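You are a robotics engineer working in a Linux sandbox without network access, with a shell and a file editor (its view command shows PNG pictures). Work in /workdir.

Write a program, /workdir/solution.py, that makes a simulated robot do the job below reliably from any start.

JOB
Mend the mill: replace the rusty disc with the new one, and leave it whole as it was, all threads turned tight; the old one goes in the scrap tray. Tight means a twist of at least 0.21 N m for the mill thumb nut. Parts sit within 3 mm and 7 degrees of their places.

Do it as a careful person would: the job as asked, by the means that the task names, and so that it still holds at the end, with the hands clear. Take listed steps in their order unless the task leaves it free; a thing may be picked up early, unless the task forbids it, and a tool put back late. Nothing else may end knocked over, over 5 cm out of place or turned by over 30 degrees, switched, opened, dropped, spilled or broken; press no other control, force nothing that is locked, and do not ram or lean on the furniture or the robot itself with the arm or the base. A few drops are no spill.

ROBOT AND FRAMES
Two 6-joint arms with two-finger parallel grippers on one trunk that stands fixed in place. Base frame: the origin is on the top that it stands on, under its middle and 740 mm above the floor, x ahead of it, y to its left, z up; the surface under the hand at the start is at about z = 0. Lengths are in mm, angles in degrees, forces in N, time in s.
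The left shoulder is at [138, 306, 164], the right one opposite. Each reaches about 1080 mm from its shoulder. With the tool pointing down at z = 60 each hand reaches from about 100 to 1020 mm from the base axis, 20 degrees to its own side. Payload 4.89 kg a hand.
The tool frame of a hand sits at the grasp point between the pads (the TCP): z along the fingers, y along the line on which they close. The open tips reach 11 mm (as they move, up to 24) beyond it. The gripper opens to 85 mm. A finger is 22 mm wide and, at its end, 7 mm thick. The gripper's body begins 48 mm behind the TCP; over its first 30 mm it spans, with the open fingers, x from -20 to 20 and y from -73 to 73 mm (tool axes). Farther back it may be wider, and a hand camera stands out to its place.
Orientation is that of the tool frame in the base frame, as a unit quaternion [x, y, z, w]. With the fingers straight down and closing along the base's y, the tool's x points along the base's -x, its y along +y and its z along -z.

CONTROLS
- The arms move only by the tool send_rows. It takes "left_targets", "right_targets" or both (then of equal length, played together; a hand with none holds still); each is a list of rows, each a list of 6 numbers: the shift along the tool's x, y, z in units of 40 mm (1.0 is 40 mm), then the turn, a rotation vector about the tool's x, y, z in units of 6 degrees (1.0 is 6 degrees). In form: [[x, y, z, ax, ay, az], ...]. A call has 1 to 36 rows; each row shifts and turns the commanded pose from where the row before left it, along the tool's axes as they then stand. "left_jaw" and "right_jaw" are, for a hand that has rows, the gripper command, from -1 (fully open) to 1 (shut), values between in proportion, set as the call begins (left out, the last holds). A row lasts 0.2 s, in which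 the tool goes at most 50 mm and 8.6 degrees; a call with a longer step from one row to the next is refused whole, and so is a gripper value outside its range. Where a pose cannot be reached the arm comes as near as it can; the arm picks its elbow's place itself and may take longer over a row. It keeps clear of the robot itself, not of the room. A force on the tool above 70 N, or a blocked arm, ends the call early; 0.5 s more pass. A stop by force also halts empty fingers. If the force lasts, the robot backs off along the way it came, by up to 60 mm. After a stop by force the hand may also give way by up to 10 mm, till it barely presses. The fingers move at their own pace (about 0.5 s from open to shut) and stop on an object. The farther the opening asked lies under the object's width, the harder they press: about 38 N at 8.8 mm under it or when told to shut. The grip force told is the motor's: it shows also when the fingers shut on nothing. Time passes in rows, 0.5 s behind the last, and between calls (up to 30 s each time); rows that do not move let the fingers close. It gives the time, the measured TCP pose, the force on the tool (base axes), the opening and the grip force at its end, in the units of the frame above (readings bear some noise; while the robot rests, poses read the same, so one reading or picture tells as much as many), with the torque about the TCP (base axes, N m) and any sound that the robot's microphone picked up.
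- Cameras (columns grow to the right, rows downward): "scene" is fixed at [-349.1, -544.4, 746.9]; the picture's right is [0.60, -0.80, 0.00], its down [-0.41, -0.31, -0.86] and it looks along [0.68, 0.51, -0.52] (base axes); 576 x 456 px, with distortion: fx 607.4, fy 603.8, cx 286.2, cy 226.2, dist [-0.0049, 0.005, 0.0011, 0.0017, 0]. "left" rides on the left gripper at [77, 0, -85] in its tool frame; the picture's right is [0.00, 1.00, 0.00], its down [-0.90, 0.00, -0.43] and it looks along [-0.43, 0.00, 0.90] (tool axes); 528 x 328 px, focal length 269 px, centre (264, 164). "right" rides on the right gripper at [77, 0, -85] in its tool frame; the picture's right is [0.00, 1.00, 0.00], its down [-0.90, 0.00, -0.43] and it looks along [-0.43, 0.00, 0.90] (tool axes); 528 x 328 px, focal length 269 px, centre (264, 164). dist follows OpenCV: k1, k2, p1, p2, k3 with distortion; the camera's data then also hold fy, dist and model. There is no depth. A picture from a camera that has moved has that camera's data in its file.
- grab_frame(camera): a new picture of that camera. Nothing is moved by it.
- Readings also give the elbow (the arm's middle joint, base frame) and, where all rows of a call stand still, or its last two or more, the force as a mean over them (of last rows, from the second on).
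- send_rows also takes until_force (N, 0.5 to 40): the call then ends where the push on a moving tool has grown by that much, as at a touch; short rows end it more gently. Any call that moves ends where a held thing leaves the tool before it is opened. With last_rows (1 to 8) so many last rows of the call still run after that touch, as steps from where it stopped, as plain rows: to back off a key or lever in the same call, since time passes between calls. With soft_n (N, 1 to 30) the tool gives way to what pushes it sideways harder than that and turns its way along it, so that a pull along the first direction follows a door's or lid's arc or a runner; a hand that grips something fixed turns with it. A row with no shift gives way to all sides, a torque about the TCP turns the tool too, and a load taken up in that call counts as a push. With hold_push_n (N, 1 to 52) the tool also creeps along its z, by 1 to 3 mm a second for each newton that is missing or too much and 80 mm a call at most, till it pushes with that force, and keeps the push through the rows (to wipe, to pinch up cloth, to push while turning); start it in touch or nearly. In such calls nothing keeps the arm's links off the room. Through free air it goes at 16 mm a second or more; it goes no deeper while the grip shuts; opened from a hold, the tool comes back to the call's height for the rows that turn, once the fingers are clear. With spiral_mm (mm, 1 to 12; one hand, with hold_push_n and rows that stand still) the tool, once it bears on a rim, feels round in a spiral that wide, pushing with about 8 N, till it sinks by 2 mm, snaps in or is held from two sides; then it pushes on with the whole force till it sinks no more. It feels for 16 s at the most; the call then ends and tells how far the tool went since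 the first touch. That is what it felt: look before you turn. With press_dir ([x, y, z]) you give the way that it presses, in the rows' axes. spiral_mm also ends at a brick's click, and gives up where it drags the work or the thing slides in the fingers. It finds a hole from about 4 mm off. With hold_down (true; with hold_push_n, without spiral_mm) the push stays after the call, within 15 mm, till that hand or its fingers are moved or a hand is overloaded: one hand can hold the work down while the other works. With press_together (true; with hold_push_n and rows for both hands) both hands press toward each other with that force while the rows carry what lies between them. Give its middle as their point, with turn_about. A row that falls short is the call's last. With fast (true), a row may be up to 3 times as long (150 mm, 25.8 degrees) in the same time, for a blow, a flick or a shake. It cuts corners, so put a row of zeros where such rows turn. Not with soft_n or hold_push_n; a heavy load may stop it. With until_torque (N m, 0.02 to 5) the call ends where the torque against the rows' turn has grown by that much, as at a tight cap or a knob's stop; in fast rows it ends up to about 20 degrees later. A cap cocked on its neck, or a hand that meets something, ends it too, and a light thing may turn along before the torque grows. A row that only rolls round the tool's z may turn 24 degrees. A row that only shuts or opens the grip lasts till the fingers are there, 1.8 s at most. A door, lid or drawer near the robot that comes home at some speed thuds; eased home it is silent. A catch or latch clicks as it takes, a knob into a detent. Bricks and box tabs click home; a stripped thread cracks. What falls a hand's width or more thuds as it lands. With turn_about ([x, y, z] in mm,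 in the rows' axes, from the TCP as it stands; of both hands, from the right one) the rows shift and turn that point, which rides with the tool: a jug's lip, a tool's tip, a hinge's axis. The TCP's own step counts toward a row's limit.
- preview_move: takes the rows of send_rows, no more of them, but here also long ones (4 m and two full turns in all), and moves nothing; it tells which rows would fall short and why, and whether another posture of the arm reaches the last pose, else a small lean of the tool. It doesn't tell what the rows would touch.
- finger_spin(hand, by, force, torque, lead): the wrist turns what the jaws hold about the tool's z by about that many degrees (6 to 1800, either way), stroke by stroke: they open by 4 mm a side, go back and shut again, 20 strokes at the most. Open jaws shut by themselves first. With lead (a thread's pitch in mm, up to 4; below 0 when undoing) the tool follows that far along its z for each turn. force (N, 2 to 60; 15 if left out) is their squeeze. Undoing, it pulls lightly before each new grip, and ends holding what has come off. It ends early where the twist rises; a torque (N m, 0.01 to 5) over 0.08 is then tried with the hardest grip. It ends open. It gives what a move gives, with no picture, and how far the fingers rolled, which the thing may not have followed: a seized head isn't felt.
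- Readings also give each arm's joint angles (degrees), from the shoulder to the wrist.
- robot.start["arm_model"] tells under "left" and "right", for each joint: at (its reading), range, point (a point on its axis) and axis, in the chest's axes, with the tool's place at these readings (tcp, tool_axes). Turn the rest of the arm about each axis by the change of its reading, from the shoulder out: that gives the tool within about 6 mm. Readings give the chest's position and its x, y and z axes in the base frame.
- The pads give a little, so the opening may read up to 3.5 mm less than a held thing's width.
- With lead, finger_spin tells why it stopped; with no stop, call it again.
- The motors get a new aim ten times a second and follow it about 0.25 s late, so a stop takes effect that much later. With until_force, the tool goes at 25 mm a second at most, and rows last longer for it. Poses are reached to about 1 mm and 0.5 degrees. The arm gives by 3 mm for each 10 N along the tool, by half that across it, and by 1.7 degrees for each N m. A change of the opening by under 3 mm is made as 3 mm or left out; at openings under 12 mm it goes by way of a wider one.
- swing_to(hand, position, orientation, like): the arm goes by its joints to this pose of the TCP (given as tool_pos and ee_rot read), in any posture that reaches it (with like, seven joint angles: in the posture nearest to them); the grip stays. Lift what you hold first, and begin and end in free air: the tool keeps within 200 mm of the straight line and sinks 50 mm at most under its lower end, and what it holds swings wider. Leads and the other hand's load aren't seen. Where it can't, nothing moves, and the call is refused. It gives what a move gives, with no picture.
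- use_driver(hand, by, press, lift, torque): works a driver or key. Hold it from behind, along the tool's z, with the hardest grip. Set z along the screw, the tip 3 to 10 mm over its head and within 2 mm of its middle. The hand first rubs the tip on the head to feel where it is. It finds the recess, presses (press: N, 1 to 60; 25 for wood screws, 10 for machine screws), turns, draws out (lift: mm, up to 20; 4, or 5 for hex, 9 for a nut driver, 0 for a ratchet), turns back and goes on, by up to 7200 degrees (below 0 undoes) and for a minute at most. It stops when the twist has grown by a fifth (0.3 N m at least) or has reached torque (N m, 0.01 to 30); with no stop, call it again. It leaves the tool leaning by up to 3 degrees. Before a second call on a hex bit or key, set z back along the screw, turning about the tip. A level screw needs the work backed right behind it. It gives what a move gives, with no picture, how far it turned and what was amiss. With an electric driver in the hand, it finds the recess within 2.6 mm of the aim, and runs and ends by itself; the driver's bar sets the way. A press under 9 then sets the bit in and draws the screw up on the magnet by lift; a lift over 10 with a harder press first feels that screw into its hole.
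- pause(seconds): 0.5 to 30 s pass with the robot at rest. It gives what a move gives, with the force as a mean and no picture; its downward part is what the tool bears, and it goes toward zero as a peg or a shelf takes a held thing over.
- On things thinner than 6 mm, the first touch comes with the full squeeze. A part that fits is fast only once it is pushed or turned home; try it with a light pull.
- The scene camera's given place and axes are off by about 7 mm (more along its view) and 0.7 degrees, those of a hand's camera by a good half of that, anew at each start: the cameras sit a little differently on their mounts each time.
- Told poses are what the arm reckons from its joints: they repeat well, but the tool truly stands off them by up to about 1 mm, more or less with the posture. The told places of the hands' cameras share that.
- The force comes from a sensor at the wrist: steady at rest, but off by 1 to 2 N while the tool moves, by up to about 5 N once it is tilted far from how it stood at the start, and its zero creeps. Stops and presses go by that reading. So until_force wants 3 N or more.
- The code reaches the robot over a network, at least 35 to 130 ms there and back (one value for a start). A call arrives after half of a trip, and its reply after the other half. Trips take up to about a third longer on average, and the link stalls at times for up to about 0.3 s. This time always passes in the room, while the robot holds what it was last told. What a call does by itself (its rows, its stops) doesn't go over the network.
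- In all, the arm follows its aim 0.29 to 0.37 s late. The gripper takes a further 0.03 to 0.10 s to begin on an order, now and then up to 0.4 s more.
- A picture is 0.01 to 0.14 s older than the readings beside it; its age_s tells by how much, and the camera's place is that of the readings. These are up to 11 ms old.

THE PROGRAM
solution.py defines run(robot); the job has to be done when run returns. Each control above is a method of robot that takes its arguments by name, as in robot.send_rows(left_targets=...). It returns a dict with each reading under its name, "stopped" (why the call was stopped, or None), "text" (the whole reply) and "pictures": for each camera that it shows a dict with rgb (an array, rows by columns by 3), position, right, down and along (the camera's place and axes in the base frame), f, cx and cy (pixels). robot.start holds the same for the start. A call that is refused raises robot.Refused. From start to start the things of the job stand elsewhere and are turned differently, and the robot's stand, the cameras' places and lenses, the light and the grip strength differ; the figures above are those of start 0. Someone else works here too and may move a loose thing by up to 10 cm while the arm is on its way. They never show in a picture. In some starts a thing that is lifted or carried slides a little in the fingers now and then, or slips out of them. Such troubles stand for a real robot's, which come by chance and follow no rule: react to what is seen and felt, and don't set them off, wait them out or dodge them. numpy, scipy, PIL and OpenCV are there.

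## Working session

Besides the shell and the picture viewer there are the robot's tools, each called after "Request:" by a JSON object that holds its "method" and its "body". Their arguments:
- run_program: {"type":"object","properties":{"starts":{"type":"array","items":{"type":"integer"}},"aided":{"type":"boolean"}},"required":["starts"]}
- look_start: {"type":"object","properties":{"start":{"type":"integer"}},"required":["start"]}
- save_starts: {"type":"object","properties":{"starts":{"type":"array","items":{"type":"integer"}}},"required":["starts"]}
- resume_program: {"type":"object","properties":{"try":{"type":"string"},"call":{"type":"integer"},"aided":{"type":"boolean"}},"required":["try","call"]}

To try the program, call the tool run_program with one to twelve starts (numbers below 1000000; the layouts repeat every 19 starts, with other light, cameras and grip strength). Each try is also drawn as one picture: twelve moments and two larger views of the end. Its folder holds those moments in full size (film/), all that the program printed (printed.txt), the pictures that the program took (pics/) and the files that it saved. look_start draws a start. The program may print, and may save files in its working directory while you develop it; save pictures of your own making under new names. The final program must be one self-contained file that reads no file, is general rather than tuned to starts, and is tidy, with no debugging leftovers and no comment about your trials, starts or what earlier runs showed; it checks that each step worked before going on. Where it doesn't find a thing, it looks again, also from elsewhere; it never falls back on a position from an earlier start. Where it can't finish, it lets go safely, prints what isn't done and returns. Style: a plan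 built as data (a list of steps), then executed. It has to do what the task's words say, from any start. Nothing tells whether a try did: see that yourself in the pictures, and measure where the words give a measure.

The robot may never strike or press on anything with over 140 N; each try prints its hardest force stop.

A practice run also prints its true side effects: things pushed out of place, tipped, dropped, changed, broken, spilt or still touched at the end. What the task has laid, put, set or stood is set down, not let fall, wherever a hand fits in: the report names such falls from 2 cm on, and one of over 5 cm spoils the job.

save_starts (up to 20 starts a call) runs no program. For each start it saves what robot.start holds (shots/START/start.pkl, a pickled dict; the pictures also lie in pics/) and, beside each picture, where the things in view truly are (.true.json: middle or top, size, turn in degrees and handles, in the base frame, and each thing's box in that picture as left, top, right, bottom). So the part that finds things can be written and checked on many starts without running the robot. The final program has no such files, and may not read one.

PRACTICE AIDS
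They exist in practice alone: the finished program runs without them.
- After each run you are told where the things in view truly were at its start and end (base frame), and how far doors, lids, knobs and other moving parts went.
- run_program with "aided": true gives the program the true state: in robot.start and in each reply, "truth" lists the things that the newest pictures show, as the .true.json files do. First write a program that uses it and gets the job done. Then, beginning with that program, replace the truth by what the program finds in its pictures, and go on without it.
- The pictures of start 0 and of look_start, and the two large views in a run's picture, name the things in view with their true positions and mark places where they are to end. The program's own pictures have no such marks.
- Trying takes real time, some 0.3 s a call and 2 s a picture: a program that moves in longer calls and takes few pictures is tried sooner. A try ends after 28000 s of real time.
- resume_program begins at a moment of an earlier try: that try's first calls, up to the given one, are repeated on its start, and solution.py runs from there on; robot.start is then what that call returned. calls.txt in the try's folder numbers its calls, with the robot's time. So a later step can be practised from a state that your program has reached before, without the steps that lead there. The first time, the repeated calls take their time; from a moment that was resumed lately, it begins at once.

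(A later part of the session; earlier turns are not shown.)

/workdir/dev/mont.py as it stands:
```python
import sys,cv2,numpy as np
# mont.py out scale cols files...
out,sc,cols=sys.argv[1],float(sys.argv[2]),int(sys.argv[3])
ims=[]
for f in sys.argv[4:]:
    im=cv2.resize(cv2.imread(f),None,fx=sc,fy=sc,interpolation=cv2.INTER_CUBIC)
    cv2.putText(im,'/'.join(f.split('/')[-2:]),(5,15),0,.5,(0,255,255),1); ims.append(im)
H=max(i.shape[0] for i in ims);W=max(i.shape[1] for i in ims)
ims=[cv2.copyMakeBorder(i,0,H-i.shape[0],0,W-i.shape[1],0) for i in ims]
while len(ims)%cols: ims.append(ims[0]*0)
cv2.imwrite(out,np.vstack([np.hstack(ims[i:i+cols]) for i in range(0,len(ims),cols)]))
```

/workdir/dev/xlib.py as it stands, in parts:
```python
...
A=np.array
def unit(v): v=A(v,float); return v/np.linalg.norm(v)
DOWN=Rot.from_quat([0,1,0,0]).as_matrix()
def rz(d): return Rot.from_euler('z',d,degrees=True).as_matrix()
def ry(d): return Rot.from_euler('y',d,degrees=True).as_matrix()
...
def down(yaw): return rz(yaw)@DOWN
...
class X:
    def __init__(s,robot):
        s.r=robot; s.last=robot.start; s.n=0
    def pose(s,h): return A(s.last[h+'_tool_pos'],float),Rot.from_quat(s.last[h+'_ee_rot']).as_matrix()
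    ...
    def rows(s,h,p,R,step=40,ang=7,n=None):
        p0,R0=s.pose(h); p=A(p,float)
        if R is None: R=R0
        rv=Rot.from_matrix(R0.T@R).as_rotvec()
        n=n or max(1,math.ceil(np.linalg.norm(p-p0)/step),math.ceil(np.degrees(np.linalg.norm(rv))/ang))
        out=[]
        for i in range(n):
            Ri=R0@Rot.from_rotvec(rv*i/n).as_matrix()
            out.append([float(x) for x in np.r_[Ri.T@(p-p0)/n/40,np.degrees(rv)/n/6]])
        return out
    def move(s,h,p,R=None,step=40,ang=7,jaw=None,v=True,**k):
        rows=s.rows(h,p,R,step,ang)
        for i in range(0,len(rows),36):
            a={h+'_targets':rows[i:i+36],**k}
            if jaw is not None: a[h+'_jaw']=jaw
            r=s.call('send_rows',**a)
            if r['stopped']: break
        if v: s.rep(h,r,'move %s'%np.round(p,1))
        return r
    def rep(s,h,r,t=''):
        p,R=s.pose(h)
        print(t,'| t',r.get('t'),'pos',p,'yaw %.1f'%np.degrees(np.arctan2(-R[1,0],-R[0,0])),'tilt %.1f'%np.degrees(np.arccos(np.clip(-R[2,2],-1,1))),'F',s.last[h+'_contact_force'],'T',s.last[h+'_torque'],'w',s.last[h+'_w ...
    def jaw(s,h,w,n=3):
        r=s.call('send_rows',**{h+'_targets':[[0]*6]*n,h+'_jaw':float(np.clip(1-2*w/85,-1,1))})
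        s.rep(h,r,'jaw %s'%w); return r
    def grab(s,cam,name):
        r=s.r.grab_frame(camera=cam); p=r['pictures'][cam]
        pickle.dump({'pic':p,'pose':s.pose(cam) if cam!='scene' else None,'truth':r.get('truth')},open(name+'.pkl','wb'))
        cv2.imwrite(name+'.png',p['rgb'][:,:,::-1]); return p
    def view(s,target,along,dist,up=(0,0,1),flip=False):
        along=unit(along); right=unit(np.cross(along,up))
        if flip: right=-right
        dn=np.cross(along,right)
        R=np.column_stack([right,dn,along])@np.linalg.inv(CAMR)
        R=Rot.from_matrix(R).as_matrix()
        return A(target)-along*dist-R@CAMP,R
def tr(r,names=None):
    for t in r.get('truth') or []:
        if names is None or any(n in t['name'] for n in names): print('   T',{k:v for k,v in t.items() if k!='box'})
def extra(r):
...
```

```bash
cd /workdir; d=$(ls -d runs/* | tail -1); cut -c1-170 $d/printed.txt | head -28; python3 dev/mont.py v/a.png 1.6 2 $d/hop_up.png $d/hop_table.png $d/aug_top.png $d/aug_side.png $d/aug_grip.png $d/aug_held.png $d/aug_table.png $d/run_side.png
```

```text
move [320.  159.5 300. ] | t 353.9 pos [319.2 159.2 300.3] yaw 89.8 tilt 0.4 F [0.0, -1.3, -2.2] T [0.36, 0.01, 0.0] w 7.9 37.8 J [24.0, -20.6, 0.0, 113.5, 93.1, 90.3, 11
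   T {'name': 'corn hopper', 'centre': [319.0, 90.0, 250.0], 'size': [160.0, 116.0, 100.0], 'yaw': -90.0, 'tilt': 0, 'foot_top_z': [199.0, 301.0]}
move [560 570 300] | t 357.1 pos [559.  570.9 299.8] yaw 89.8 tilt 0.2 F [0.9, -1.1, -2.0] T [0.35, 0.12, -0.01] w 7.9 37.5 J [-31.8, 1.9, 0.0, 95.0, 97.0, 89.9, 58.1] st
move [560 570 112] | t 358.7 pos [560.2 569.4 111.8] yaw 90.0 tilt 0.3 F [0.0, -0.3, -1.9] T [0.21, 0.0, 0.0] w 7.9 37.8 J [-31.4, 11.6, 0.0, 113.6, 125.0, 90.2, 58.6] st
move [560 570  90] | t 360.6 pos [559.9 569.4 100.1] yaw 90.0 tilt 0.1 F [-0.2, -0.6, -1.5] T [0.28, -0.02, 0.0] w 7.9 37.2 J [-31.6, 12.5, 0.0, 114.6, 127.0, 89.9, 58.4]
jaw 35 | t 362.1 pos [559.9 569.4 100.1] yaw 90.0 tilt 0.1 F [-0.1, -0.9, 0.7] T [0.14, -0.03, 0.0] w 35.3 0.1 J [-31.6, 12.5, 0.0, 114.6, 127.0, 89.9, 58.4] stop None
move [560 570 200] | t 363.3 pos [559.3 570.3 199.9] yaw 90.0 tilt 0.2 F [0.0, -0.2, 0.5] T [0.03, 0.0, -0.02] w 35.3 0.1 J [-31.7, 5.3, 0.0, 106.5, 111.9, 89.9, 58.3] st
   T {'name': 'corn hopper', 'centre': [560.0, 500.0, 50.0], 'size': [160.0, 116.0, 100.0], 'yaw': -90.0, 'tilt': 0, 'foot_top_z': [0.0, 100.0]}
move [400 300 300] | t 366.7 pos [401.2 298.6 299.6] yaw 0.2 tilt 0.5 F [0.2, -0.1, 0.1] T [0.02, 0.04, -0.01] w 35.3 0.0 J [-1.8, -21.4, 0.0, 114.0, 92.7, 90.5, -1.5] st
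move [320.  90. 230.] | t 368.6 pos [319.4  89.9 231.2] yaw -0.1 tilt 0.2 F [0.8, 0.0, 0.1] T [0.01, 0.12, -0.02] w 85.3 0.1 J [33.1, -10.8, 0.0, 116.8, 106.1, 89.8, 33.0
[320.         131.57602685 154.55400911]
move [320.  131.6 244.6] | t 372.1 pos [320.6 132.1 245.6] yaw -89.8 tilt 40.9 F [0.2, 0.6, 2.1] T [0.14, 0.0, -0.01] w 85.3 0.0 J [-1.1, -31.5, 0.0, 135.7, 103.4, 49.1, 
move [320.  131.6 154.6] | t 373.4 pos [319.  131.7 154.1] yaw -90.2 tilt 40.6 F [0.5, 0.9, 2.3] T [0.1, 0.04, -0.01] w 85.3 0.1 J [-0.7, -23.7, 0.0, 146.8, 122.4, 49.4, 
move [320.  131.6 244.6] | t 374.7 pos [320.9 131.7 245.1] yaw -89.6 tilt 40.4 F [-0.1, 0.3, 1.5] T [0.09, -0.02, 0.02] w 85.3 0.1 J [-0.5, -31.1, 0.0, 135.4, 103.6, 49.7
move [320.  90. 230.] | t 376.7 pos [320.   88.9 229.3] yaw -90.0 tilt 0.4 F [0.5, -0.3, 0.5] T [0.08, 0.07, 0.01] w 85.3 0.0 J [33.5, -10.5, 0.0, 117.0, 106.7, 90.3, -56
jaw 50 | t 378.2 pos [319.9  89.1 229.5] yaw -90.0 tilt 0.3 F [0.1, -0.4, 1.0] T [0.08, 0.02, 0.0] w 50.0 0.0 J [33.5, -10.5, 0.0, 116.9, 106.6, 90.3, -56.5] stop None
move [320.  90. 146.] | t 380.0 pos [319.5  90.1 145.8] yaw -90.0 tilt 0.3 F [0.0, -0.9, 0.5] T [0.14, 0.01, 0.03] w 50.0 0.0 J [33.1, -5.4, 0.0, 125.9, 120.4, 89.8, -56.
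jaw 0 | t 381.9 pos [319.7  90.2 146. ] yaw -90.0 tilt 0.3 F [0.6, -0.2, 0.9] T [0.08, 0.08, 0.01] w 29.9 37.9 J [33.0, -5.4, 0.0, 125.9, 120.4, 89.8, -56.9] stop None
move [319.7  90.2 148. ] | t 382.9 pos [319.5  90.1 147.5] yaw -90.0 tilt 0.3 F [0.3, -0.5, -0.6] T [0.07, 0.04, 0.01] w 29.9 37.7 J [33.1, -5.5, 0.0, 125.7, 120.1, 89.8,
move [319.7  90.2 151. ] | t 383.7 pos [319.6  90.1 151.8] yaw -90.0 tilt 0.3 F [-0.7, -0.4, -1.1] T [0.04, -0.1, -0.02] w 29.9 37.9 J [33.1, -5.9, 0.0, 125.3, 119.4, 89.
move [319.7  90.2 156. ] | t 384.8 pos [319.6  90.1 156.1] yaw -90.0 tilt 0.3 F [0.3, 0.1, -1.1] T [-0.01, 0.05, -0.01] w 29.9 37.1 J [33.1, -6.2, 0.0, 124.9, 118.6, 89.8
move [319.7  90.2 176. ] | t 386.4 pos [320.3  89.8 175.5] yaw -90.0 tilt 0.3 F [0.5, 0.1, -1.2] T [0.0, 0.07, -0.01] w 29.9 38.1 J [33.0, -7.5, 0.0, 122.9, 115.2, 89.8, 
move [319.7  90.2 261. ] | t 388.3 pos [318.9  90.6 261. ] yaw -90.0 tilt 0.3 F [0.0, -0.2, -1.3] T [0.02, 0.01, 0.0] w 29.9 37.4 J [33.1, -11.8, 0.0, 113.1, 101.2, 89.8,
   T {'name': 'mill runner', 'centre': [320.0, 90.0, 74.0], 'size': [56.0, 56.0, 25.0], 'yaw': -90.0, 'tilt': 0, 'foot_top_z': [62.0, 87.0]}
   T {'name': 'feed auger', 'centre': [319.0, 90.0, 230.0], 'size': [30.0, 30.0, 75.0], 'yaw': -90.0, 'tilt': 0, 'foot_top_z': [193.0, 268.0]}
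   T {'name': 'rusty disc', 'centre': [320.0, 90.0, 54.0], 'size': [74.0, 56.0, 16.0], 'yaw': -90.0, 'tilt': 0, 'foot_top_z': [46.0, 62.0]}
move [620 220 260] | t 390.9 pos [620.3 220.  261.2] yaw -90.0 tilt 0.2 F [0.2, -0.7, -0.6] T [0.1, 0.03, 0.0] w 29.9 38.2 J [6.6, 13.0, 0.0, 88.0, 100.9, 90.0, -83.4] st
move [620 220  78] | t 392.6 pos [621.4 219.3  78. ] yaw -90.0 tilt 0.6 F [0.5, -0.8, 0.0] T [0.11, 0.08, 0.01] w 29.9 37.7 J [6.7, 22.9, 0.0, 104.1, 127.6, 90.0, -83.3] 
```

View /workdir/v/a.png

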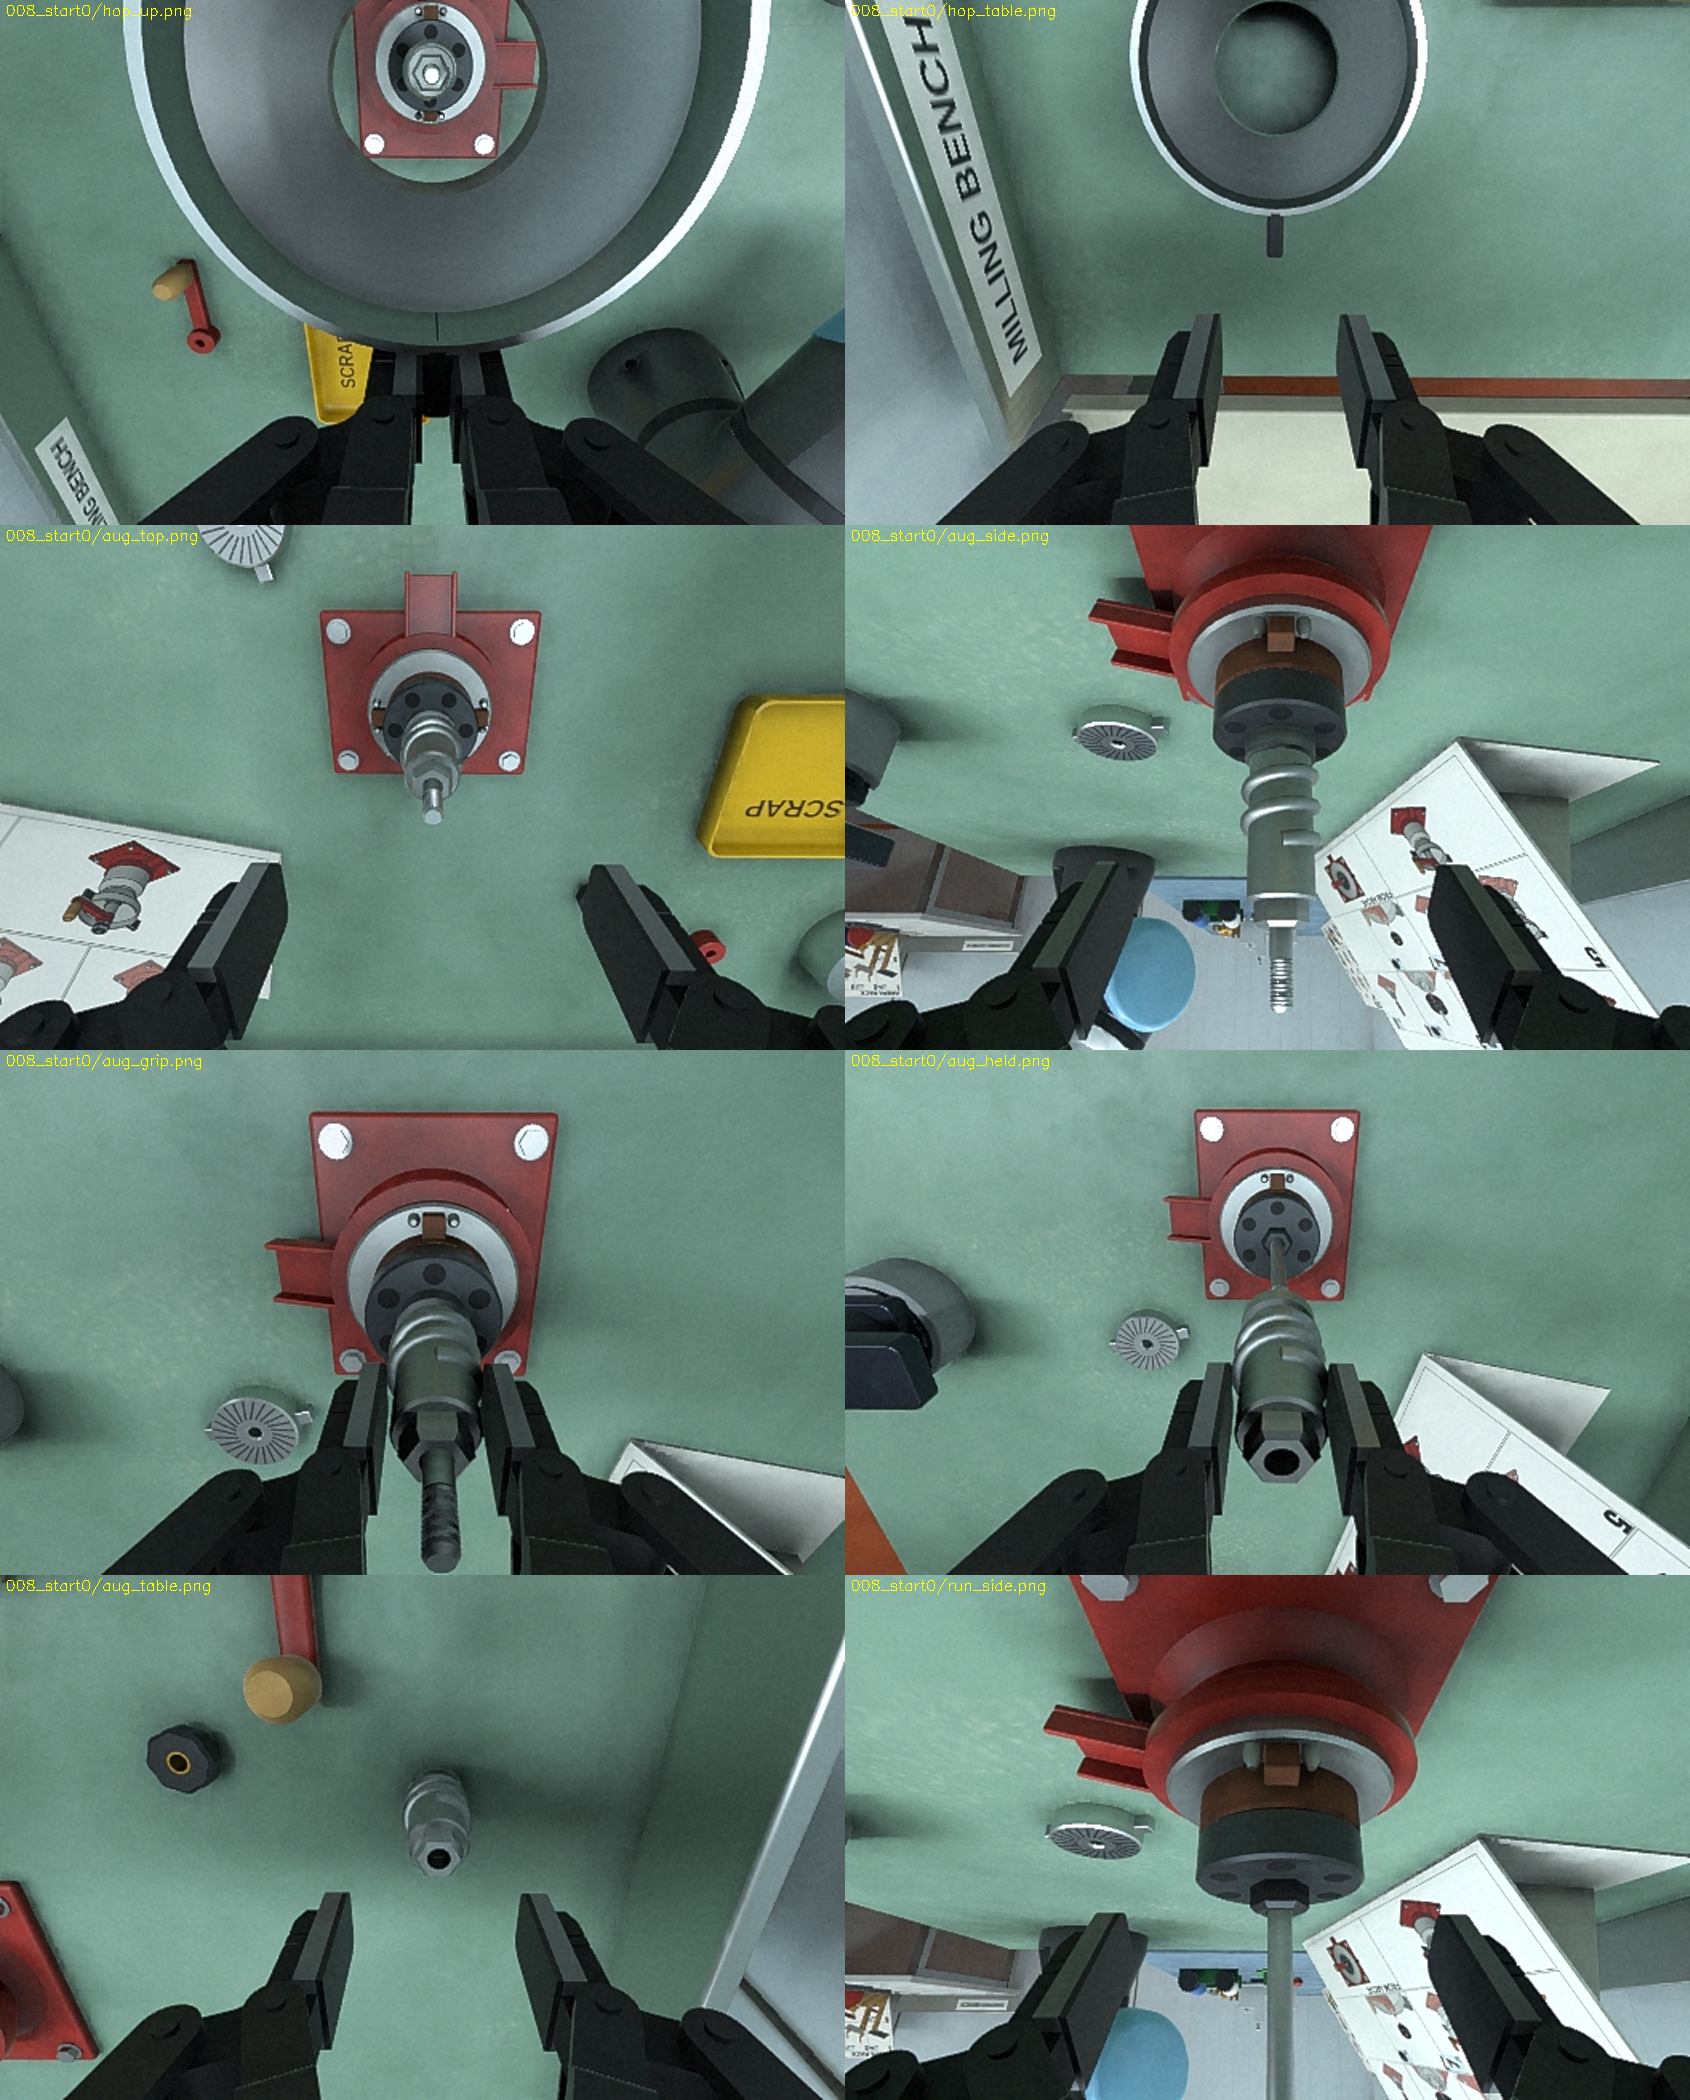

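```bash
cd /workdir; cat > dev/kin.py <<'EOF'
import pickle,numpy as np,json
from scipy.spatial.transform import Rotation as Rot
from scipy.optimize import least_squares
from xlib import *
S=pickle.load(open('/workdir/shots/0/start.pkl','rb'))
def fk(q,h='left'):
    m=S['arm_model'][h]; R=np.eye(3); t=np.zeros(3); pts=[]
    for i in range(7):
        a=A(m['axis'][i]); p=A(m['point'][i]); pts.append(R@p+t+[0,0,164])
        if i==2: continue
        Ri=Rot.from_rotvec(unit(a)*np.radians(q[i]-m['at'][i])).as_matrix()
        t=R@(p-Ri@p)+t; R=R@Ri
    return R@A(m['tcp'])+t+[0,0,164], R@A(m['tool_axes']).T, pts
def ik(p,R,q0,h='left'):
    def f(q):
        pp,RR,_=fk(np.r_[q[:2],0,q[2:]],h)
        return np.r_[pp-p,100*Rot.from_matrix(RR.T@R).as_rotvec()]
    r=least_squares(f,np.delete(q0,2)); q=np.r_[r.x[:2],0,r.x[2:]]
    return q,np.linalg.norm(r.fun)
def lean(az,th): return rz(az-180)@ry(-th)@DOWN
MILLS=sorted({tuple([x for x in json.load(open(f'/workdir/shots/{i}/pics/000_scene.true.json'))['things'] if x['name']=='corn hopper'][0]['centre'][:2]) for i in range(19)})
if __name__=='__main__':
    print(lean(90,33))
    print(MILLS)
    for az in (90,60,-90):
        for m in MILLS+[(220,140),(420,-110)]:
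            o=[]
            for z in (70,215):
                q,e=ik(A([*m,z]),lean(az,33),[30,-8,0,120,112,90,30+az-180 if az>0 else 120]); o.append((np.round(q).astype(int).tolist(),round(e,1)))
            print(az,m,o)
    for i in range(19):
        s=pickle.load(open(f'/workdir/shots/{i}/start.pkl','rb'))
        T={x['name']:x for x in json.load(open(f'/workdir/shots/{i}/pics/000_scene.true.json'))['things']}
        m=A(T['corn hopper']['centre'][:2]); L=T['corn mill leaflet']; a=np.radians(L['yaw']); ex=A([np.cos(a),np.sin(a)]); ey=A([-ex[1],ex[0]]); c=A(L['centre'][:2])-m
        p=s['pictures']['left']; P=A(s['left_tool_pos']); R=Rot.from_quat(s['left_ee_rot']).as_matrix()
        print(i,m,'leaf left corners',np.round(c-210*ex-96*ey),np.round(c-210*ex+96*ey),'disc',A(T['new disc']['centre'][:2])-m,{k:v for k,v in p.items() if k in('f','cx','cy','dist')},np.round(R.T@(p['position']-P),1),np.round(R.T@p['along'],3), s['left_ee_rot'],s['left_joint angles'][-1])
EOF
cd dev; python3 kin.py
```

```text
[[-1.86222275e-16  1.00000000e+00  1.20934159e-16]
 [ 8.38670568e-01  2.22044605e-16 -5.44639035e-01]
 [-5.44639035e-01  0.00000000e+00 -8.38670568e-01]]
[(220.0, -60.0), (270.0, -110.0), (270.0, 40.0), (270.0, 140.0), (320.0, 90.0), (320.0, 140.0), (370.0, -110.0), (370.0, 140.0), (420.0, -60.0), (420.0, 40.0), (420.0, 90.0)]
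90 (220.0, -60.0) [([45, 12, 0, 141, 177, 67, -40], np.float64(0.0)), ([45, -9, 0, 131, 147, 67, -40], np.float64(0.0))]
90 (270.0, -110.0) [([45, 19, 0, 130, 173, 67, -40], np.float64(0.0)), ([45, 1, 0, 122, 147, 67, -40], np.float64(0.0))]
90 (270.0, 40.0) [([25, 1, 0, 150, 167, 61, -60], np.float64(0.0)), ([25, -21, 0, 137, 131, 61, -60], np.float64(0.0))]
90 (270.0, 140.0) [([4, -18, 0, 158, 142, 57, -85], np.float64(0.0)), ([4, -38, 0, 141, 105, 57, -85], np.float64(0.0))]
90 (320.0, 90.0) [([13, -2, 0, 149, 156, 58, -74], np.float64(0.0)), ([13, -22, 0, 135, 122, 58, -74], np.float64(0.0))]
90 (320.0, 140.0) [([3, -9, 0, 152, 145, 57, -86], np.float64(0.0)), ([3, -29, 0, 137, 110, 57, -86], np.float64(0.0))]
90 (370.0, -110.0) [([37, 23, 0, 122, 166, 64, -48], np.float64(0.0)), ([37, 8, 0, 113, 142, 64, -48], np.float64(0.0))]
90 (370.0, 140.0) [([3, -2, 0, 146, 146, 57, -87], np.float64(0.0)), ([3, -20, 0, 132, 114, 57, -87], np.float64(0.0))]
90 (420.0, -60.0) [([29, 21, 0, 122, 161, 61, -57], np.float64(0.0)), ([29, 7, 0, 114, 138, 61, -57], np.float64(0.0))]
90 (420.0, 40.0) [([17, 13, 0, 132, 156, 59, -70], np.float64(0.0)), ([17, -3, 0, 122, 129, 59, -70], np.float64(0.0))]
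90 (420.0, 90.0) [([10, 9, 0, 136, 152, 58, -78], np.float64(0.0)), ([10, -8, 0, 125, 123, 58, -78], np.float64(0.0))]
90 (220, 140) [([5, -31, 0, 163, 135, 57, -84], np.float64(0.0)), ([5, -48, 0, 143, 98, 57, -84], np.float64(0.0))]
90 (420, -110) [([33, 26, 0, 116, 162, 63, -52], np.float64(0.0)), ([33, 12, 0, 108, 140, 63, -52], np.float64(0.0))]
60 (220.0, -60.0) [([40, 11, 0, 133, 151, 58, -78], np.float64(0.0)), ([40, -5, 0, 123, 124, 58, -78], np.float64(0.0))]
60 (270.0, -110.0) [([41, 19, 0, 123, 148, 58, -77], np.float64(0.0)), ([41, 5, 0, 113, 125, 58, -77], np.float64(0.0))]
60 (270.0, 40.0) [([23, 2, 0, 140, 138, 57, -98], np.float64(0.0)), ([23, -14, 0, 127, 108, 57, -98], np.float64(0.0))]
60 (270.0, 140.0) [([6, -10, 0, 147, 122, 60, -117], np.float64(0.0)), ([6, -25, 0, 131, 91, 60, -117], np.float64(0.0))]
60 (320.0, 90.0) [([13, 2, 0, 138, 129, 59, -109], np.float64(0.0)), ([13, -13, 0, 124, 101, 59, -109], np.float64(0.0))]
60 (320.0, 140.0) [([5, -3, 0, 140, 123, 60, -119], np.float64(0.0)), ([5, -17, 0, 126, 94, 60, -119], np.float64(0.0))]
60 (370.0, -110.0) [([34, 24, 0, 112, 139, 57, -85], np.float64(0.0)), ([34, 12, 0, 103, 118, 57, -85], np.float64(0.0))]
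60 (370.0, 140.0) [([5, 4, 0, 134, 122, 60, -119], np.float64(0.0)), ([5, -10, 0, 121, 95, 60, -119], np.float64(0.0))]
60 (420.0, -60.0) [([27, 23, 0, 112, 133, 57, -94], np.float64(0.0)), ([27, 12, 0, 102, 112, 57, -94], np.float64(0.0))]
60 (420.0, 40.0) [([16, 16, 0, 121, 128, 58, -106], np.float64(0.0)), ([16, 3, 0, 110, 105, 58, -106], np.float64(0.0))]
60 (420.0, 90.0) [([11, 12, 0, 124, 124, 59, -113], np.float64(0.0)), ([11, 0, 0, 113, 100, 59, -113], np.float64(0.0))]
60 (220, 140) [([8, -19, 0, 152, 120, 60, -116], np.float64(0.0)), ([8, -34, 0, 135, 87, 60, -116], np.float64(0.0))]
60 (420, -110) [([31, 27, 0, 106, 134, 57, -88], np.float64(0.0)), ([31, 16, 0, 97, 114, 57, -88], np.float64(0.0))]
-90 (220.0, -60.0) [([63, 29, 0, 95, 93, 104, 157], np.float64(0.0)), ([63, 21, 0, 83, 74, 104, 157], np.float64(0.0))]
-90 (270.0, -110.0) [([61, 36, 0, 82, 89, 105, 155], np.float64(0.0)), ([61, 29, 0, 71, 70, 105, 155], np.float64(0.0))]
-90 (270.0, 40.0) [([54, 20, 0, 109, 101, 109, 148], np.float64(0.0)), ([54, 10, 0, 97, 80, 109, 148], np.float64(0.0))]
-90 (270.0, 140.0) [([46, 9, 0, 124, 108, 112, 141], np.float64(0.0)), ([46, -3, 0, 112, 84, 112, 141], np.float64(0.0))]
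-90 (320.0, 90.0) [([46, 17, 0, 114, 106, 112, 141], np.float64(0.0)), ([46, 7, 0, 102, 84, 112, 141], np.float64(0.0))]
-90 (320.0, 140.0) [([42, 12, 0, 121, 110, 114, 137], np.float64(0.0)), ([42, 1, 0, 109, 86, 114, 137], np.float64(0.0))]
-90 (370.0, -110.0) [([54, 40, 0, 75, 88, 109, 149], np.float64(0.0)), ([54, 35, 0, 63, 69, 109, 149], np.float64(0.0))]
-90 (370.0, 140.0) [([38, 16, 0, 117, 110, 115, 133], np.float64(0.0)), ([38, 5, 0, 105, 88, 115, 133], np.float64(0.0))]
-90 (420.0, -60.0) [([49, 38, 0, 80, 92, 111, 144], np.float64(0.0)), ([49, 31, 0, 68, 74, 111, 144], np.float64(0.0))]
-90 (420.0, 40.0) [([43, 28, 0, 97, 102, 114, 138], np.float64(0.0)), ([43, 20, 0, 86, 82, 114, 138], np.float64(0.0))]
-90 (420.0, 90.0) [([39, 24, 0, 105, 106, 115, 134], np.float64(0.0)), ([39, 14, 0, 94, 86, 115, 134], np.float64(0.0))]
-90 (220, 140) [([51, 6, 0, 127, 106, 110, 146], np.float64(0.0)), ([51, -5, 0, 114, 82, 110, 146], np.float64(0.0))]
-90 (420, -110) [([51, 43, 0, 70, 86, 110, 146], np.float64(0.0)), ([51, 38, 0, 57, 68, 110, 146], np.float64(0.0))]
0 [320.  90.] leaf left corners [ 137. -129.] [ 325. -169.] disc [-113. -115.] {'f': 269.1, 'cx': 264.0, 'cy': 164.0} [ 77.3  -0.3 -85.3] [-0.43  -0.001  0.903] [0.0, 1.0, 0.0, 0.0] -34.2
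1 [270.  40.] leaf left corners [207.  -2.] [398. -22.] disc [ -26. -233.] {'f': 269.1, 'cx': 264.0, 'cy': 164.0} [ 77.3  -0.6 -85.3] [-0.43   0.002  0.903] [0.002, 1.0, -0.001, 0.0] -1.7
2 [ 270. -110.] leaf left corners [122. -58.] [314. -62.] disc [   1. -130.] {'f': 269.1, 'cx': 264.0, 'cy': 164.0} [ 77.2  -0.4 -85. ] [-0.43   0.     0.903] [0.0, 1.0, 0.0, 0.0] 22.4
3 [220. -60.] leaf left corners [ 172. -110.] [363. -93.] disc [ 103. -154.] {'f': 269.1, 'cx': 264.0, 'cy': 164.0} [ 77.2  -0.5 -85.3] [-0.431  0.     0.902] [0.0, 1.0, 0.0, 0.0] 21.2
4 [220. -60.] leaf left corners [211. -29.] [392. -92.] disc [ -38. -156.] {'f': 269.1, 'cx': 264.0, 'cy': 164.0} [ 77.3  -0.3 -84.9] [-0.43  -0.001  0.903] [0.0, 1.0, 0.0, -0.001] 23.2
5 [370. 140.] leaf left corners [119. -44.] [306.  -1.] disc [  -5. -229.] {'f': 269.1, 'cx': 264.0, 'cy': 164.0} [ 76.9  -0.4 -85.3] [-0.43   0.001  0.903] [0.0, 1.0, 0.0, 0.001] -22.7
6 [ 370. -110.] leaf left corners [165. -62.] [356. -39.] disc [-127.  -88.] {'f': 269.1, 'cx': 264.0, 'cy': 164.0} [ 77.1  -0.4 -85. ] [-0.429  0.002  0.903] [0.001, 1.0, 0.0, 0.0] 24.6
7 [420.  40.] leaf left corners [222. -43.] [407. -93.] disc [-159.  -74.] {'f': 269.1, 'cx': 264.0, 'cy': 164.0} [ 77.3  -0.3 -85.1] [-0.431 -0.     0.902] [0.0, 1.0, 0.0, 0.0] -13.6
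8 [ 370. -110.] leaf left corners [104. -84.] [296. -78.] disc [-173.  -96.] {'f': 269.1, 'cx': 264.0, 'cy': 164.0} [ 76.9  -0.3 -85.4] [-0.431 -0.001  0.902] [-0.002, 1.0, 0.0, 0.001] 18.6
9 [420.  40.] leaf left corners [  69. -114.] [260. -97.] disc [-230. -190.] {'f': 269.1, 'cx': 264.0, 'cy': 164.0} [ 77.1  -0.3 -85. ] [-0.43   0.001  0.903] [0.0, 1.0, 0.0, 0.0] 3.3
10 [420.  90.] leaf left corners [190.  66.] [382.  62.] disc [-133.  -77.] {'f': 269.1, 'cx': 264.0, 'cy': 164.0} [ 77.1  -0.1 -85.1] [-0.428  0.001  0.904] [0.001, 1.0, 0.0, 0.001] -15.5
11 [420.  40.] leaf left corners [ 82. -39.] [274. -43.] disc [-220.   -3.] {'f': 269.1, 'cx': 264.0, 'cy': 164.0} [ 77.1  -0.4 -85.1] [-0.43   0.001  0.903] [-0.001, 1.0, -0.001, 0.001] -3.6
12 [420. -60.] leaf left corners [ 134. -108.] [ 320. -154.] disc [-224. -246.] {'f': 269.1, 'cx': 264.0, 'cy': 164.0} [ 77.1  -0.7 -85.5] [-0.43   0.002  0.903] [0.0, 1.0, 0.0, 0.0] 23.5
13 [270. 140.] leaf left corners [123. -63.] [314. -43.] disc [-126.   77.] {'f': 269.1, 'cx': 264.0, 'cy': 164.0} [ 77.3  -0.4 -85. ] [-0.43   0.001  0.903] [0.0, 1.0, 0.0, 0.0] -45.0
14 [320. 140.] leaf left corners [ 102. -138.] [ 289. -181.] disc [-181. -218.] {'f': 269.1, 'cx': 264.0, 'cy': 164.0} [ 77.1  -0.3 -85.1] [-0.43   0.002  0.903] [0.0, 1.0, 0.0, 0.0] -25.0
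15 [220. -60.] leaf left corners [ 84. -69.] [276. -63.] disc [  10. -161.] {'f': 269.1, 'cx': 264.0, 'cy': 164.0} [ 77.2  -0.4 -85.3] [-0.43  -0.001  0.903] [-0.001, 1.0, -0.002, 0.0] 25.1
16 [320. 140.] leaf left corners [  78. -107.] [262. -54.] disc [ -98. -184.] {'f': 269.1, 'cx': 264.0, 'cy': 164.0} [ 77.   -0.4 -85.3] [-0.43  -0.001  0.903] [-0.001, 1.0, 0.0, 0.0] -37.2
17 [420.  90.] leaf left corners [ 212. -106.] [ 404. -116.] disc [ -83. -136.] {'f': 269.1, 'cx': 264.0, 'cy': 164.0} [ 77.1  -0.2 -85.4] [-0.43  -0.001  0.903] [0.0, 1.0, 0.0, 0.001] -5.1
18 [420.  90.] leaf left corners [  77. -176.] [ 263. -130.] disc [ -82. -178.] {'f': 269.1, 'cx': 264.0, 'cy': 164.0} [ 77.3  -0.  -85. ] [-0.43  -0.     0.903] [-0.001, 1.0, 0.0, 0.0] -20.6
```

```bash
cd /workdir; python3 - <<'EOF'
s=open('dev/xlib.py').read()
s=s.replace("s.r=robot; s.last=robot.start; s.n=0","s.r=robot; s.last=robot.start; s.n=0; s.cmd={h:s.pose(h) for h in('left','right')}")
s=s.replace("        p0,R0=s.pose(h); p=A(p,float)\n","        p0,R0=s.cmd[h]; p=A(p,float)\n")
s=s.replace("        if v: s.rep(h,r,'move","        s.cmd[h]=(s.pose(h)[0],s.cmd[h][1] if R is None else R) if r['stopped'] else (A(p,float),s.cmd[h][1] if R is None else R)\n        if v: s.rep(h,r,'move")
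s=s.replace(",'J',s.last[h+'_joint angles'],'stop',r['stopped'])",",(r['stopped'] or '')[:90])")
s=s.replace("if names is None or any(n in t['name'] for n in names): print('   T',{k:v for k,v in t.items() if k!='box'})","if names is None or any(n in t['name'] for n in names): print('   T',t['name'],t.get('centre'),t.get('yaw'),t.get('tilt'),t.get('foot_top_z'))")
s+='''
def lean(az,th): return rz(az-180)@ry(-th)@DOWN
def rimgrip(c,az=90,th=33,a=3.5,b=2):
    R=lean(az,th); u=rz(az)@A([1,0,0.])
    return A(c,float)+a*u+[0,0,b]-19.7*R[:,2]-11*R[:,0],R
'''
open('dev/xlib.py','w').write(s)
EOF
cat > dev/e8.py <<'EOF'
def run(robot):
    x=X(robot)
    m=A([320,90,0.]); Z=A([0,0,1.])
    h='left'
    def T(*n): tr(robot.grab_frame(camera=h),n)
    p,R=rimgrip(m+62*Z)
    x.move(h,p+40*Z+[0,15,0],R,jaw=1-2*72/85)
    x.move(h,p,R,step=10)
    x.grab(h,'run_pre')
    x.jaw(h,0,5)
    x.grab(h,'run_grip')
    for dz in (3,10,60,135): x.move(h,p+dz*Z,R,step=10)
    x.grab(h,'run_held'); T('runner','rusty')
    q,_=rimgrip([430,200,0])
    x.move(h,q+200*Z,R); x.move(h,q+8*Z,R); x.move(h,q-6*Z,R,step=3,until_force=4)
    x.jaw(h,72); x.move(h,q+60*Z,R); x.move(h,q+200*Z,down(-90)); x.move(h,[430,190,70],down(-90)); x.grab(h,'run_table'); T('runner'); x.move(h,q+200*Z,down(-90))
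    p,R=rimgrip(m+46*Z)
    x.move(h,p+150*Z,R)
    x.move(h,p,R,step=20)
    x.grab(h,'old_pre')
    x.jaw(h,0,5)
    x.grab(h,'old_grip')
    for dz in (3,10,60,150): x.move(h,p+dz*Z,R,step=10)
    x.grab(h,'old_held'); T('rusty')
    q,R=rimgrip([380,390,4],az=20)
    x.move(h,q+200*Z,R); x.move(h,q+8*Z,R); x.move(h,q-6*Z,R,step=3,until_force=4)
    x.jaw(h,72); x.move(h,q+100*Z,R); x.grab(h,'old_tray'); T('rusty','tray')
    x.move(h,[380,300,260],down(-90))
    x.move(h,m+220*Z,down(-90)); x.grab(h,'bare_a')
    x.move(h,m+[0,-60,220],down(-90)); x.grab(h,'bare_b')
    p,R=x.view(m+[0,0,50],[0.0,-0.9,-0.4],150,up=[0,0,-1])
    x.move(h,p+[0,0,140],R); x.grab(h,'bare_c'); x.move(h,p,R); x.grab(h,'bare_d'); x.move(h,p+[0,0,140],R)
EOF
cat dev/xlib.py dev/e8.py > solution.py; cat runs/008_start0/calls.txt | tail -2
```

```text
145 402.0 s send_rows
146 402.1 s grab_frame
```

Request:
{"method": "resume_program", "body": {"try": "runs/008_start0", "call": 145, "aided": true}}

```text
start 0: the program ran to its end; ended at 457 s after 49 calls; force stops 0; side effects: none; picture: runs/009_start0/film.png
truly, at the start (base frame, mm): new disc middle [207.0, -25.0, 8.0], turned -167.0 degrees; feed auger middle [320.0, 90.0, 115.0], turned -90.0 degrees; corn hopper middle [320.0, 90.0, 89.0], turned -90.0 degrees; mill crank middle [320.0, 50.0, 170.0], turned -90.0 degrees; mill thumb nut middle [320.0, 90.0, 171.0], turned -90.0 degrees; scrap top [380.0, 390.0, 4.0], turned -90.0 degrees; corn mill leaflet middle [507.0, -264.0, 133.0], turned -102.0 degrees; scrap tray middle [380.0, 390.0, 13.0], turned -90.0 degrees
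truly, at the end (base frame, mm): new disc middle [207.0, -25.0, 8.0], turned -167.0 degrees; scrap tray middle [380.0, 390.0, 13.0], turned -90.0 degrees; corn mill leaflet middle [507.0, -264.0, 133.0], turned -102.0 degrees
 1.6] T [-0.01, 0.02, 0.0] w 72.4 0.1 
move [320.   95.   70.5] | t 428.5 pos [319.8  95.6  70.6] yaw -90.0 tilt 32.7 F [0.0, 0.5, 1.3] T [0.01, 0.01, 0.02] w 72.4 0.1 
jaw 0 | t 430.5 pos [319.8  95.8  70.7] yaw -90.0 tilt 32.7 F [-0.3, 0.8, 1.8] T [0.04, 0.08, -0.04] w 56.2 38.0 
move [320.   95.   73.5] | t 431.4 pos [319.6  95.6  72.3] yaw -90.0 tilt 32.7 F [-0.7, 0.7, -1.6] T [0.03, -0.08, 0.06] w 56.2 37.7 
move [320.   95.   80.5] | t 432.3 pos [319.6  95.4  79.9] yaw -90.0 tilt 32.7 F [0.4, 0.3, -1.7] T [0.05, 0.06, -0.01] w 56.2 36.7 
move [320.   95.  130.5] | t 433.9 pos [319.6  95.2 130.6] yaw -90.0 tilt 32.7 F [0.3, 0.1, -1.9] T [0.13, -0.03, 0.02] w 56.2 36.9 
move [320.   95.  220.5] | t 436.4 pos [320.   95.1 220. ] yaw -90.0 tilt 32.7 F [0.2, 0.3, -1.4] T [0.08, 0.05, 0.0] w 56.2 37.7 
   T rusty disc [320.0, 89.0, 203.0] -90.0 0 [195.0, 211.0]
move [384.7 391.7 228.5] | t 439.4 pos [382.6 376.2 229.8] yaw -156.2 tilt 33.1 F [0.8, -0.2, -3.0] T [0.04, 0.09, -0.02] w 56.2 37.7 
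move [384.7 391.7  36.5] | t 441.1 pos [382.  378.9  37.6] yaw -156.0 tilt 33.0 F [0.8, -0.2, -1.8] T [0.05, 0.02, 0.01] w 56.2 38.2 
move [384.7 391.7  22.5] | t 442.6 pos [381.5 378.9  29. ] yaw -156.0 tilt 33.0 F [0.8, -0.8, -2.0] T [0.11, 0.05, -0.03] w 56.2 38.1 stopped in row 5 (left hand): the force on the tool changed by as much as was asked; the c
jaw 72 | t 444.1 pos [381.5 378.8  29. ] yaw -156.0 tilt 33.0 F [0.6, -0.7, 0.6] T [0.07, 0.07, -0.02] w 72.4 0.2 
move [384.7 391.7 128.5] | t 445.4 pos [384.7 386.1 106.7] yaw -155.2 tilt 32.8 F [1.5, 0.3, 0.1] T [-0.03, 0.22, 0.01] w 72.4 0.0 
   T rusty disc [376.0, 377.0, 12.0] -157.0 0 [4.0, 20.0]
   T scrap tray [380.0, 390.0, 13.0] -90.0 0 [0.0, 25.0]
move [380 300 260] | t 448.4 pos [387.8 291.6 236.1] yaw -85.9 tilt 1.4 F [0.0, -0.7, 0.1] T [0.11, 0.01, -0.02] w 72.4 0.1 
move [320.  90. 220.] | t 450.2 pos [341.   78.6 190.9] yaw -86.0 tilt 1.7 F [0.0, -0.5, 0.3] T [0.07, 0.02, 0.01] w 72.4 0.0 
move [320.  30. 220.] | t 451.4 pos [345.2  18.6 188.8] yaw -86.0 tilt 1.5 F [0.1, -0.5, -0.2] T [0.07, 0.02, 0.0] w 72.4 0.1 
move [320.  113.3 236.4] | t 453.3 pos [339.8 101.8 208. ] yaw -85.9 tilt 39.2 F [0.1, 0.6, 2.0] T [0.08, 0.02, 0.02] w 72.4 0.1 
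move [320.  113.3  96.4] | t 454.8 pos [338.2 105.   67.8] yaw -86.0 tilt 39.1 F [0.2, 1.1, 2.2] T [0.05, 0.04, 0.02] w 72.4 0.1 
move [320.  113.3 236.4] | t 456.5 pos [339.6 102.1 208.4] yaw -85.8 tilt 39.1 F [-0.4, 0.6, 0.9] T [0.0, -0.04, 0.05] w 72.4 0.0
```

```bash
cd /workdir; d=$(ls -d runs/* | tail -1); cut -c1-170 $d/printed.txt | head -26; python3 dev/mont.py v/a.png 1.25 3 $d/run_pre.png $d/run_grip.png $d/run_held.png $d/run_table.png $d/old_grip.png $d/old_held.png $d/old_tray.png $d/bare_a.png $d/bare_b.png $d/bare_c.png $d/bare_d.png; tail -1 $d/calls.txt
```

```text
move [320.  110.  126.5] | t 403.1 pos [320.3 110.8 126.4] yaw -89.8 tilt 32.8 F [0.4, 0.4, 1.6] T [0.06, 0.04, -0.02] w 72.0 0.0 
move [320.   95.   86.5] | t 404.7 pos [320.2  95.6  87. ] yaw -89.8 tilt 32.8 F [0.4, 0.3, 1.7] T [0.08, 0.07, 0.0] w 72.0 0.0 
jaw 0 | t 406.7 pos [320.2  96.   86.4] yaw -90.0 tilt 32.6 F [-0.6, 0.7, 2.7] T [0.01, -0.04, 0.01] w 56.2 37.4 
move [320.   95.   89.5] | t 407.6 pos [319.9  95.8  88.5] yaw -90.0 tilt 32.6 F [0.7, 1.0, -1.5] T [-0.01, 0.1, -0.06] w 56.2 37.1 
move [320.   95.   96.5] | t 408.5 pos [320.1  95.6  96.5] yaw -90.0 tilt 32.6 F [0.5, 0.8, -1.4] T [0.03, 0.06, -0.02] w 56.2 38.2 
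move [320.   95.  146.5] | t 410.1 pos [319.8  95.3 147. ] yaw -90.0 tilt 32.6 F [0.3, 1.3, -2.1] T [-0.03, -0.01, 0.02] w 56.2 37.5 
move [320.   95.  221.5] | t 412.4 pos [319.6  95.5 221.4] yaw -90.0 tilt 32.6 F [0.0, 0.6, -2.3] T [-0.04, 0.01, 0.01] w 56.2 38.3 
   T mill runner [320.0, 89.0, 209.0] -90.0 0 [197.0, 222.0]
   T rusty disc [320.0, 90.0, 54.0] -90.0 0 [46.0, 62.0]
move [430.  205.  224.5] | t 414.0 pos [430.5 205.5 225. ] yaw -90.0 tilt 32.6 F [-0.2, 0.4, -1.1] T [0.09, -0.05, 0.05] w 56.2 38.1 
move [430.  205.   32.5] | t 415.7 pos [429.6 206.3  33.5] yaw -90.1 tilt 32.6 F [0.5, 0.1, -1.1] T [0.12, 0.05, -0.02] w 56.2 37.6 
move [430.  205.   18.5] | t 417.3 pos [430.1 206.1  24.6] yaw -89.9 tilt 32.7 F [0.0, 0.8, -0.8] T [0.06, 0.0, 0.03] w 56.2 37.5 stopped in row 5 (left hand): the force 
jaw 72 | t 418.8 pos [430.1 206.   24.6] yaw -89.9 tilt 32.7 F [0.1, 0.7, 1.5] T [0.0, 0.0, 0.02] w 72.4 0.2 
move [430.  205.   84.5] | t 419.9 pos [430.  205.1  85. ] yaw -89.9 tilt 32.7 F [0.5, 0.5, 0.9] T [-0.01, 0.05, -0.02] w 72.4 0.1 
move [430.  205.  224.5] | t 421.5 pos [429.9 204.  224.5] yaw -90.2 tilt 0.4 F [0.1, -0.3, -0.4] T [0.03, 0.01, 0.0] w 72.4 0.0 
move [430 190  70] | t 423.0 pos [429.3 190.2  69.6] yaw -90.2 tilt 0.5 F [0.1, -0.3, 1.5] T [0.06, 0.03, 0.0] w 72.4 0.1 
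   T mill runner [430.0, 200.0, 13.0] -90.0 0 [0.0, 25.0]
move [430.  205.  224.5] | t 424.6 pos [429.5 204.2 224.6] yaw -90.1 tilt 0.3 F [0.0, -0.4, -0.6] T [0.09, 0.01, 0.0] w 72.4 0.0 
move [320.   95.  220.5] | t 426.2 pos [320.3  95.2 220. ] yaw -90.0 tilt 32.5 F [0.2, 0.9, 1.6] T [-0.01, 0.02, 0.0] w 72.4 0.1 
move [320.   95.   70.5] | t 428.5 pos [319.8  95.6  70.6] yaw -90.0 tilt 32.7 F [0.0, 0.5, 1.3] T [0.01, 0.01, 0.02] w 72.4 0.1 
jaw 0 | t 430.5 pos [319.8  95.8  70.7] yaw -90.0 tilt 32.7 F [-0.3, 0.8, 1.8] T [0.04, 0.08, -0.04] w 56.2 38.0 
move [320.   95.   73.5] | t 431.4 pos [319.6  95.6  72.3] yaw -90.0 tilt 32.7 F [-0.7, 0.7, -1.6] T [0.03, -0.08, 0.06] w 56.2 37.7 
move [320.   95.   80.5] | t 432.3 pos [319.6  95.4  79.9] yaw -90.0 tilt 32.7 F [0.4, 0.3, -1.7] T [0.05, 0.06, -0.01] w 56.2 36.7 
move [320.   95.  130.5] | t 433.9 pos [319.6  95.2 130.6] yaw -90.0 tilt 32.7 F [0.3, 0.1, -1.9] T [0.13, -0.03, 0.02] w 56.2 36.9 
move [320.   95.  220.5] | t 436.4 pos [320.   95.1 220. ] yaw -90.0 tilt 32.7 F [0.2, 0.3, -1.4] T [0.08, 0.05, 0.0] w 56.2 37.7 
   T rusty disc [320.0, 89.0, 203.0] -90.0 0 [195.0, 211.0]
194 456.5 s send_rows
```

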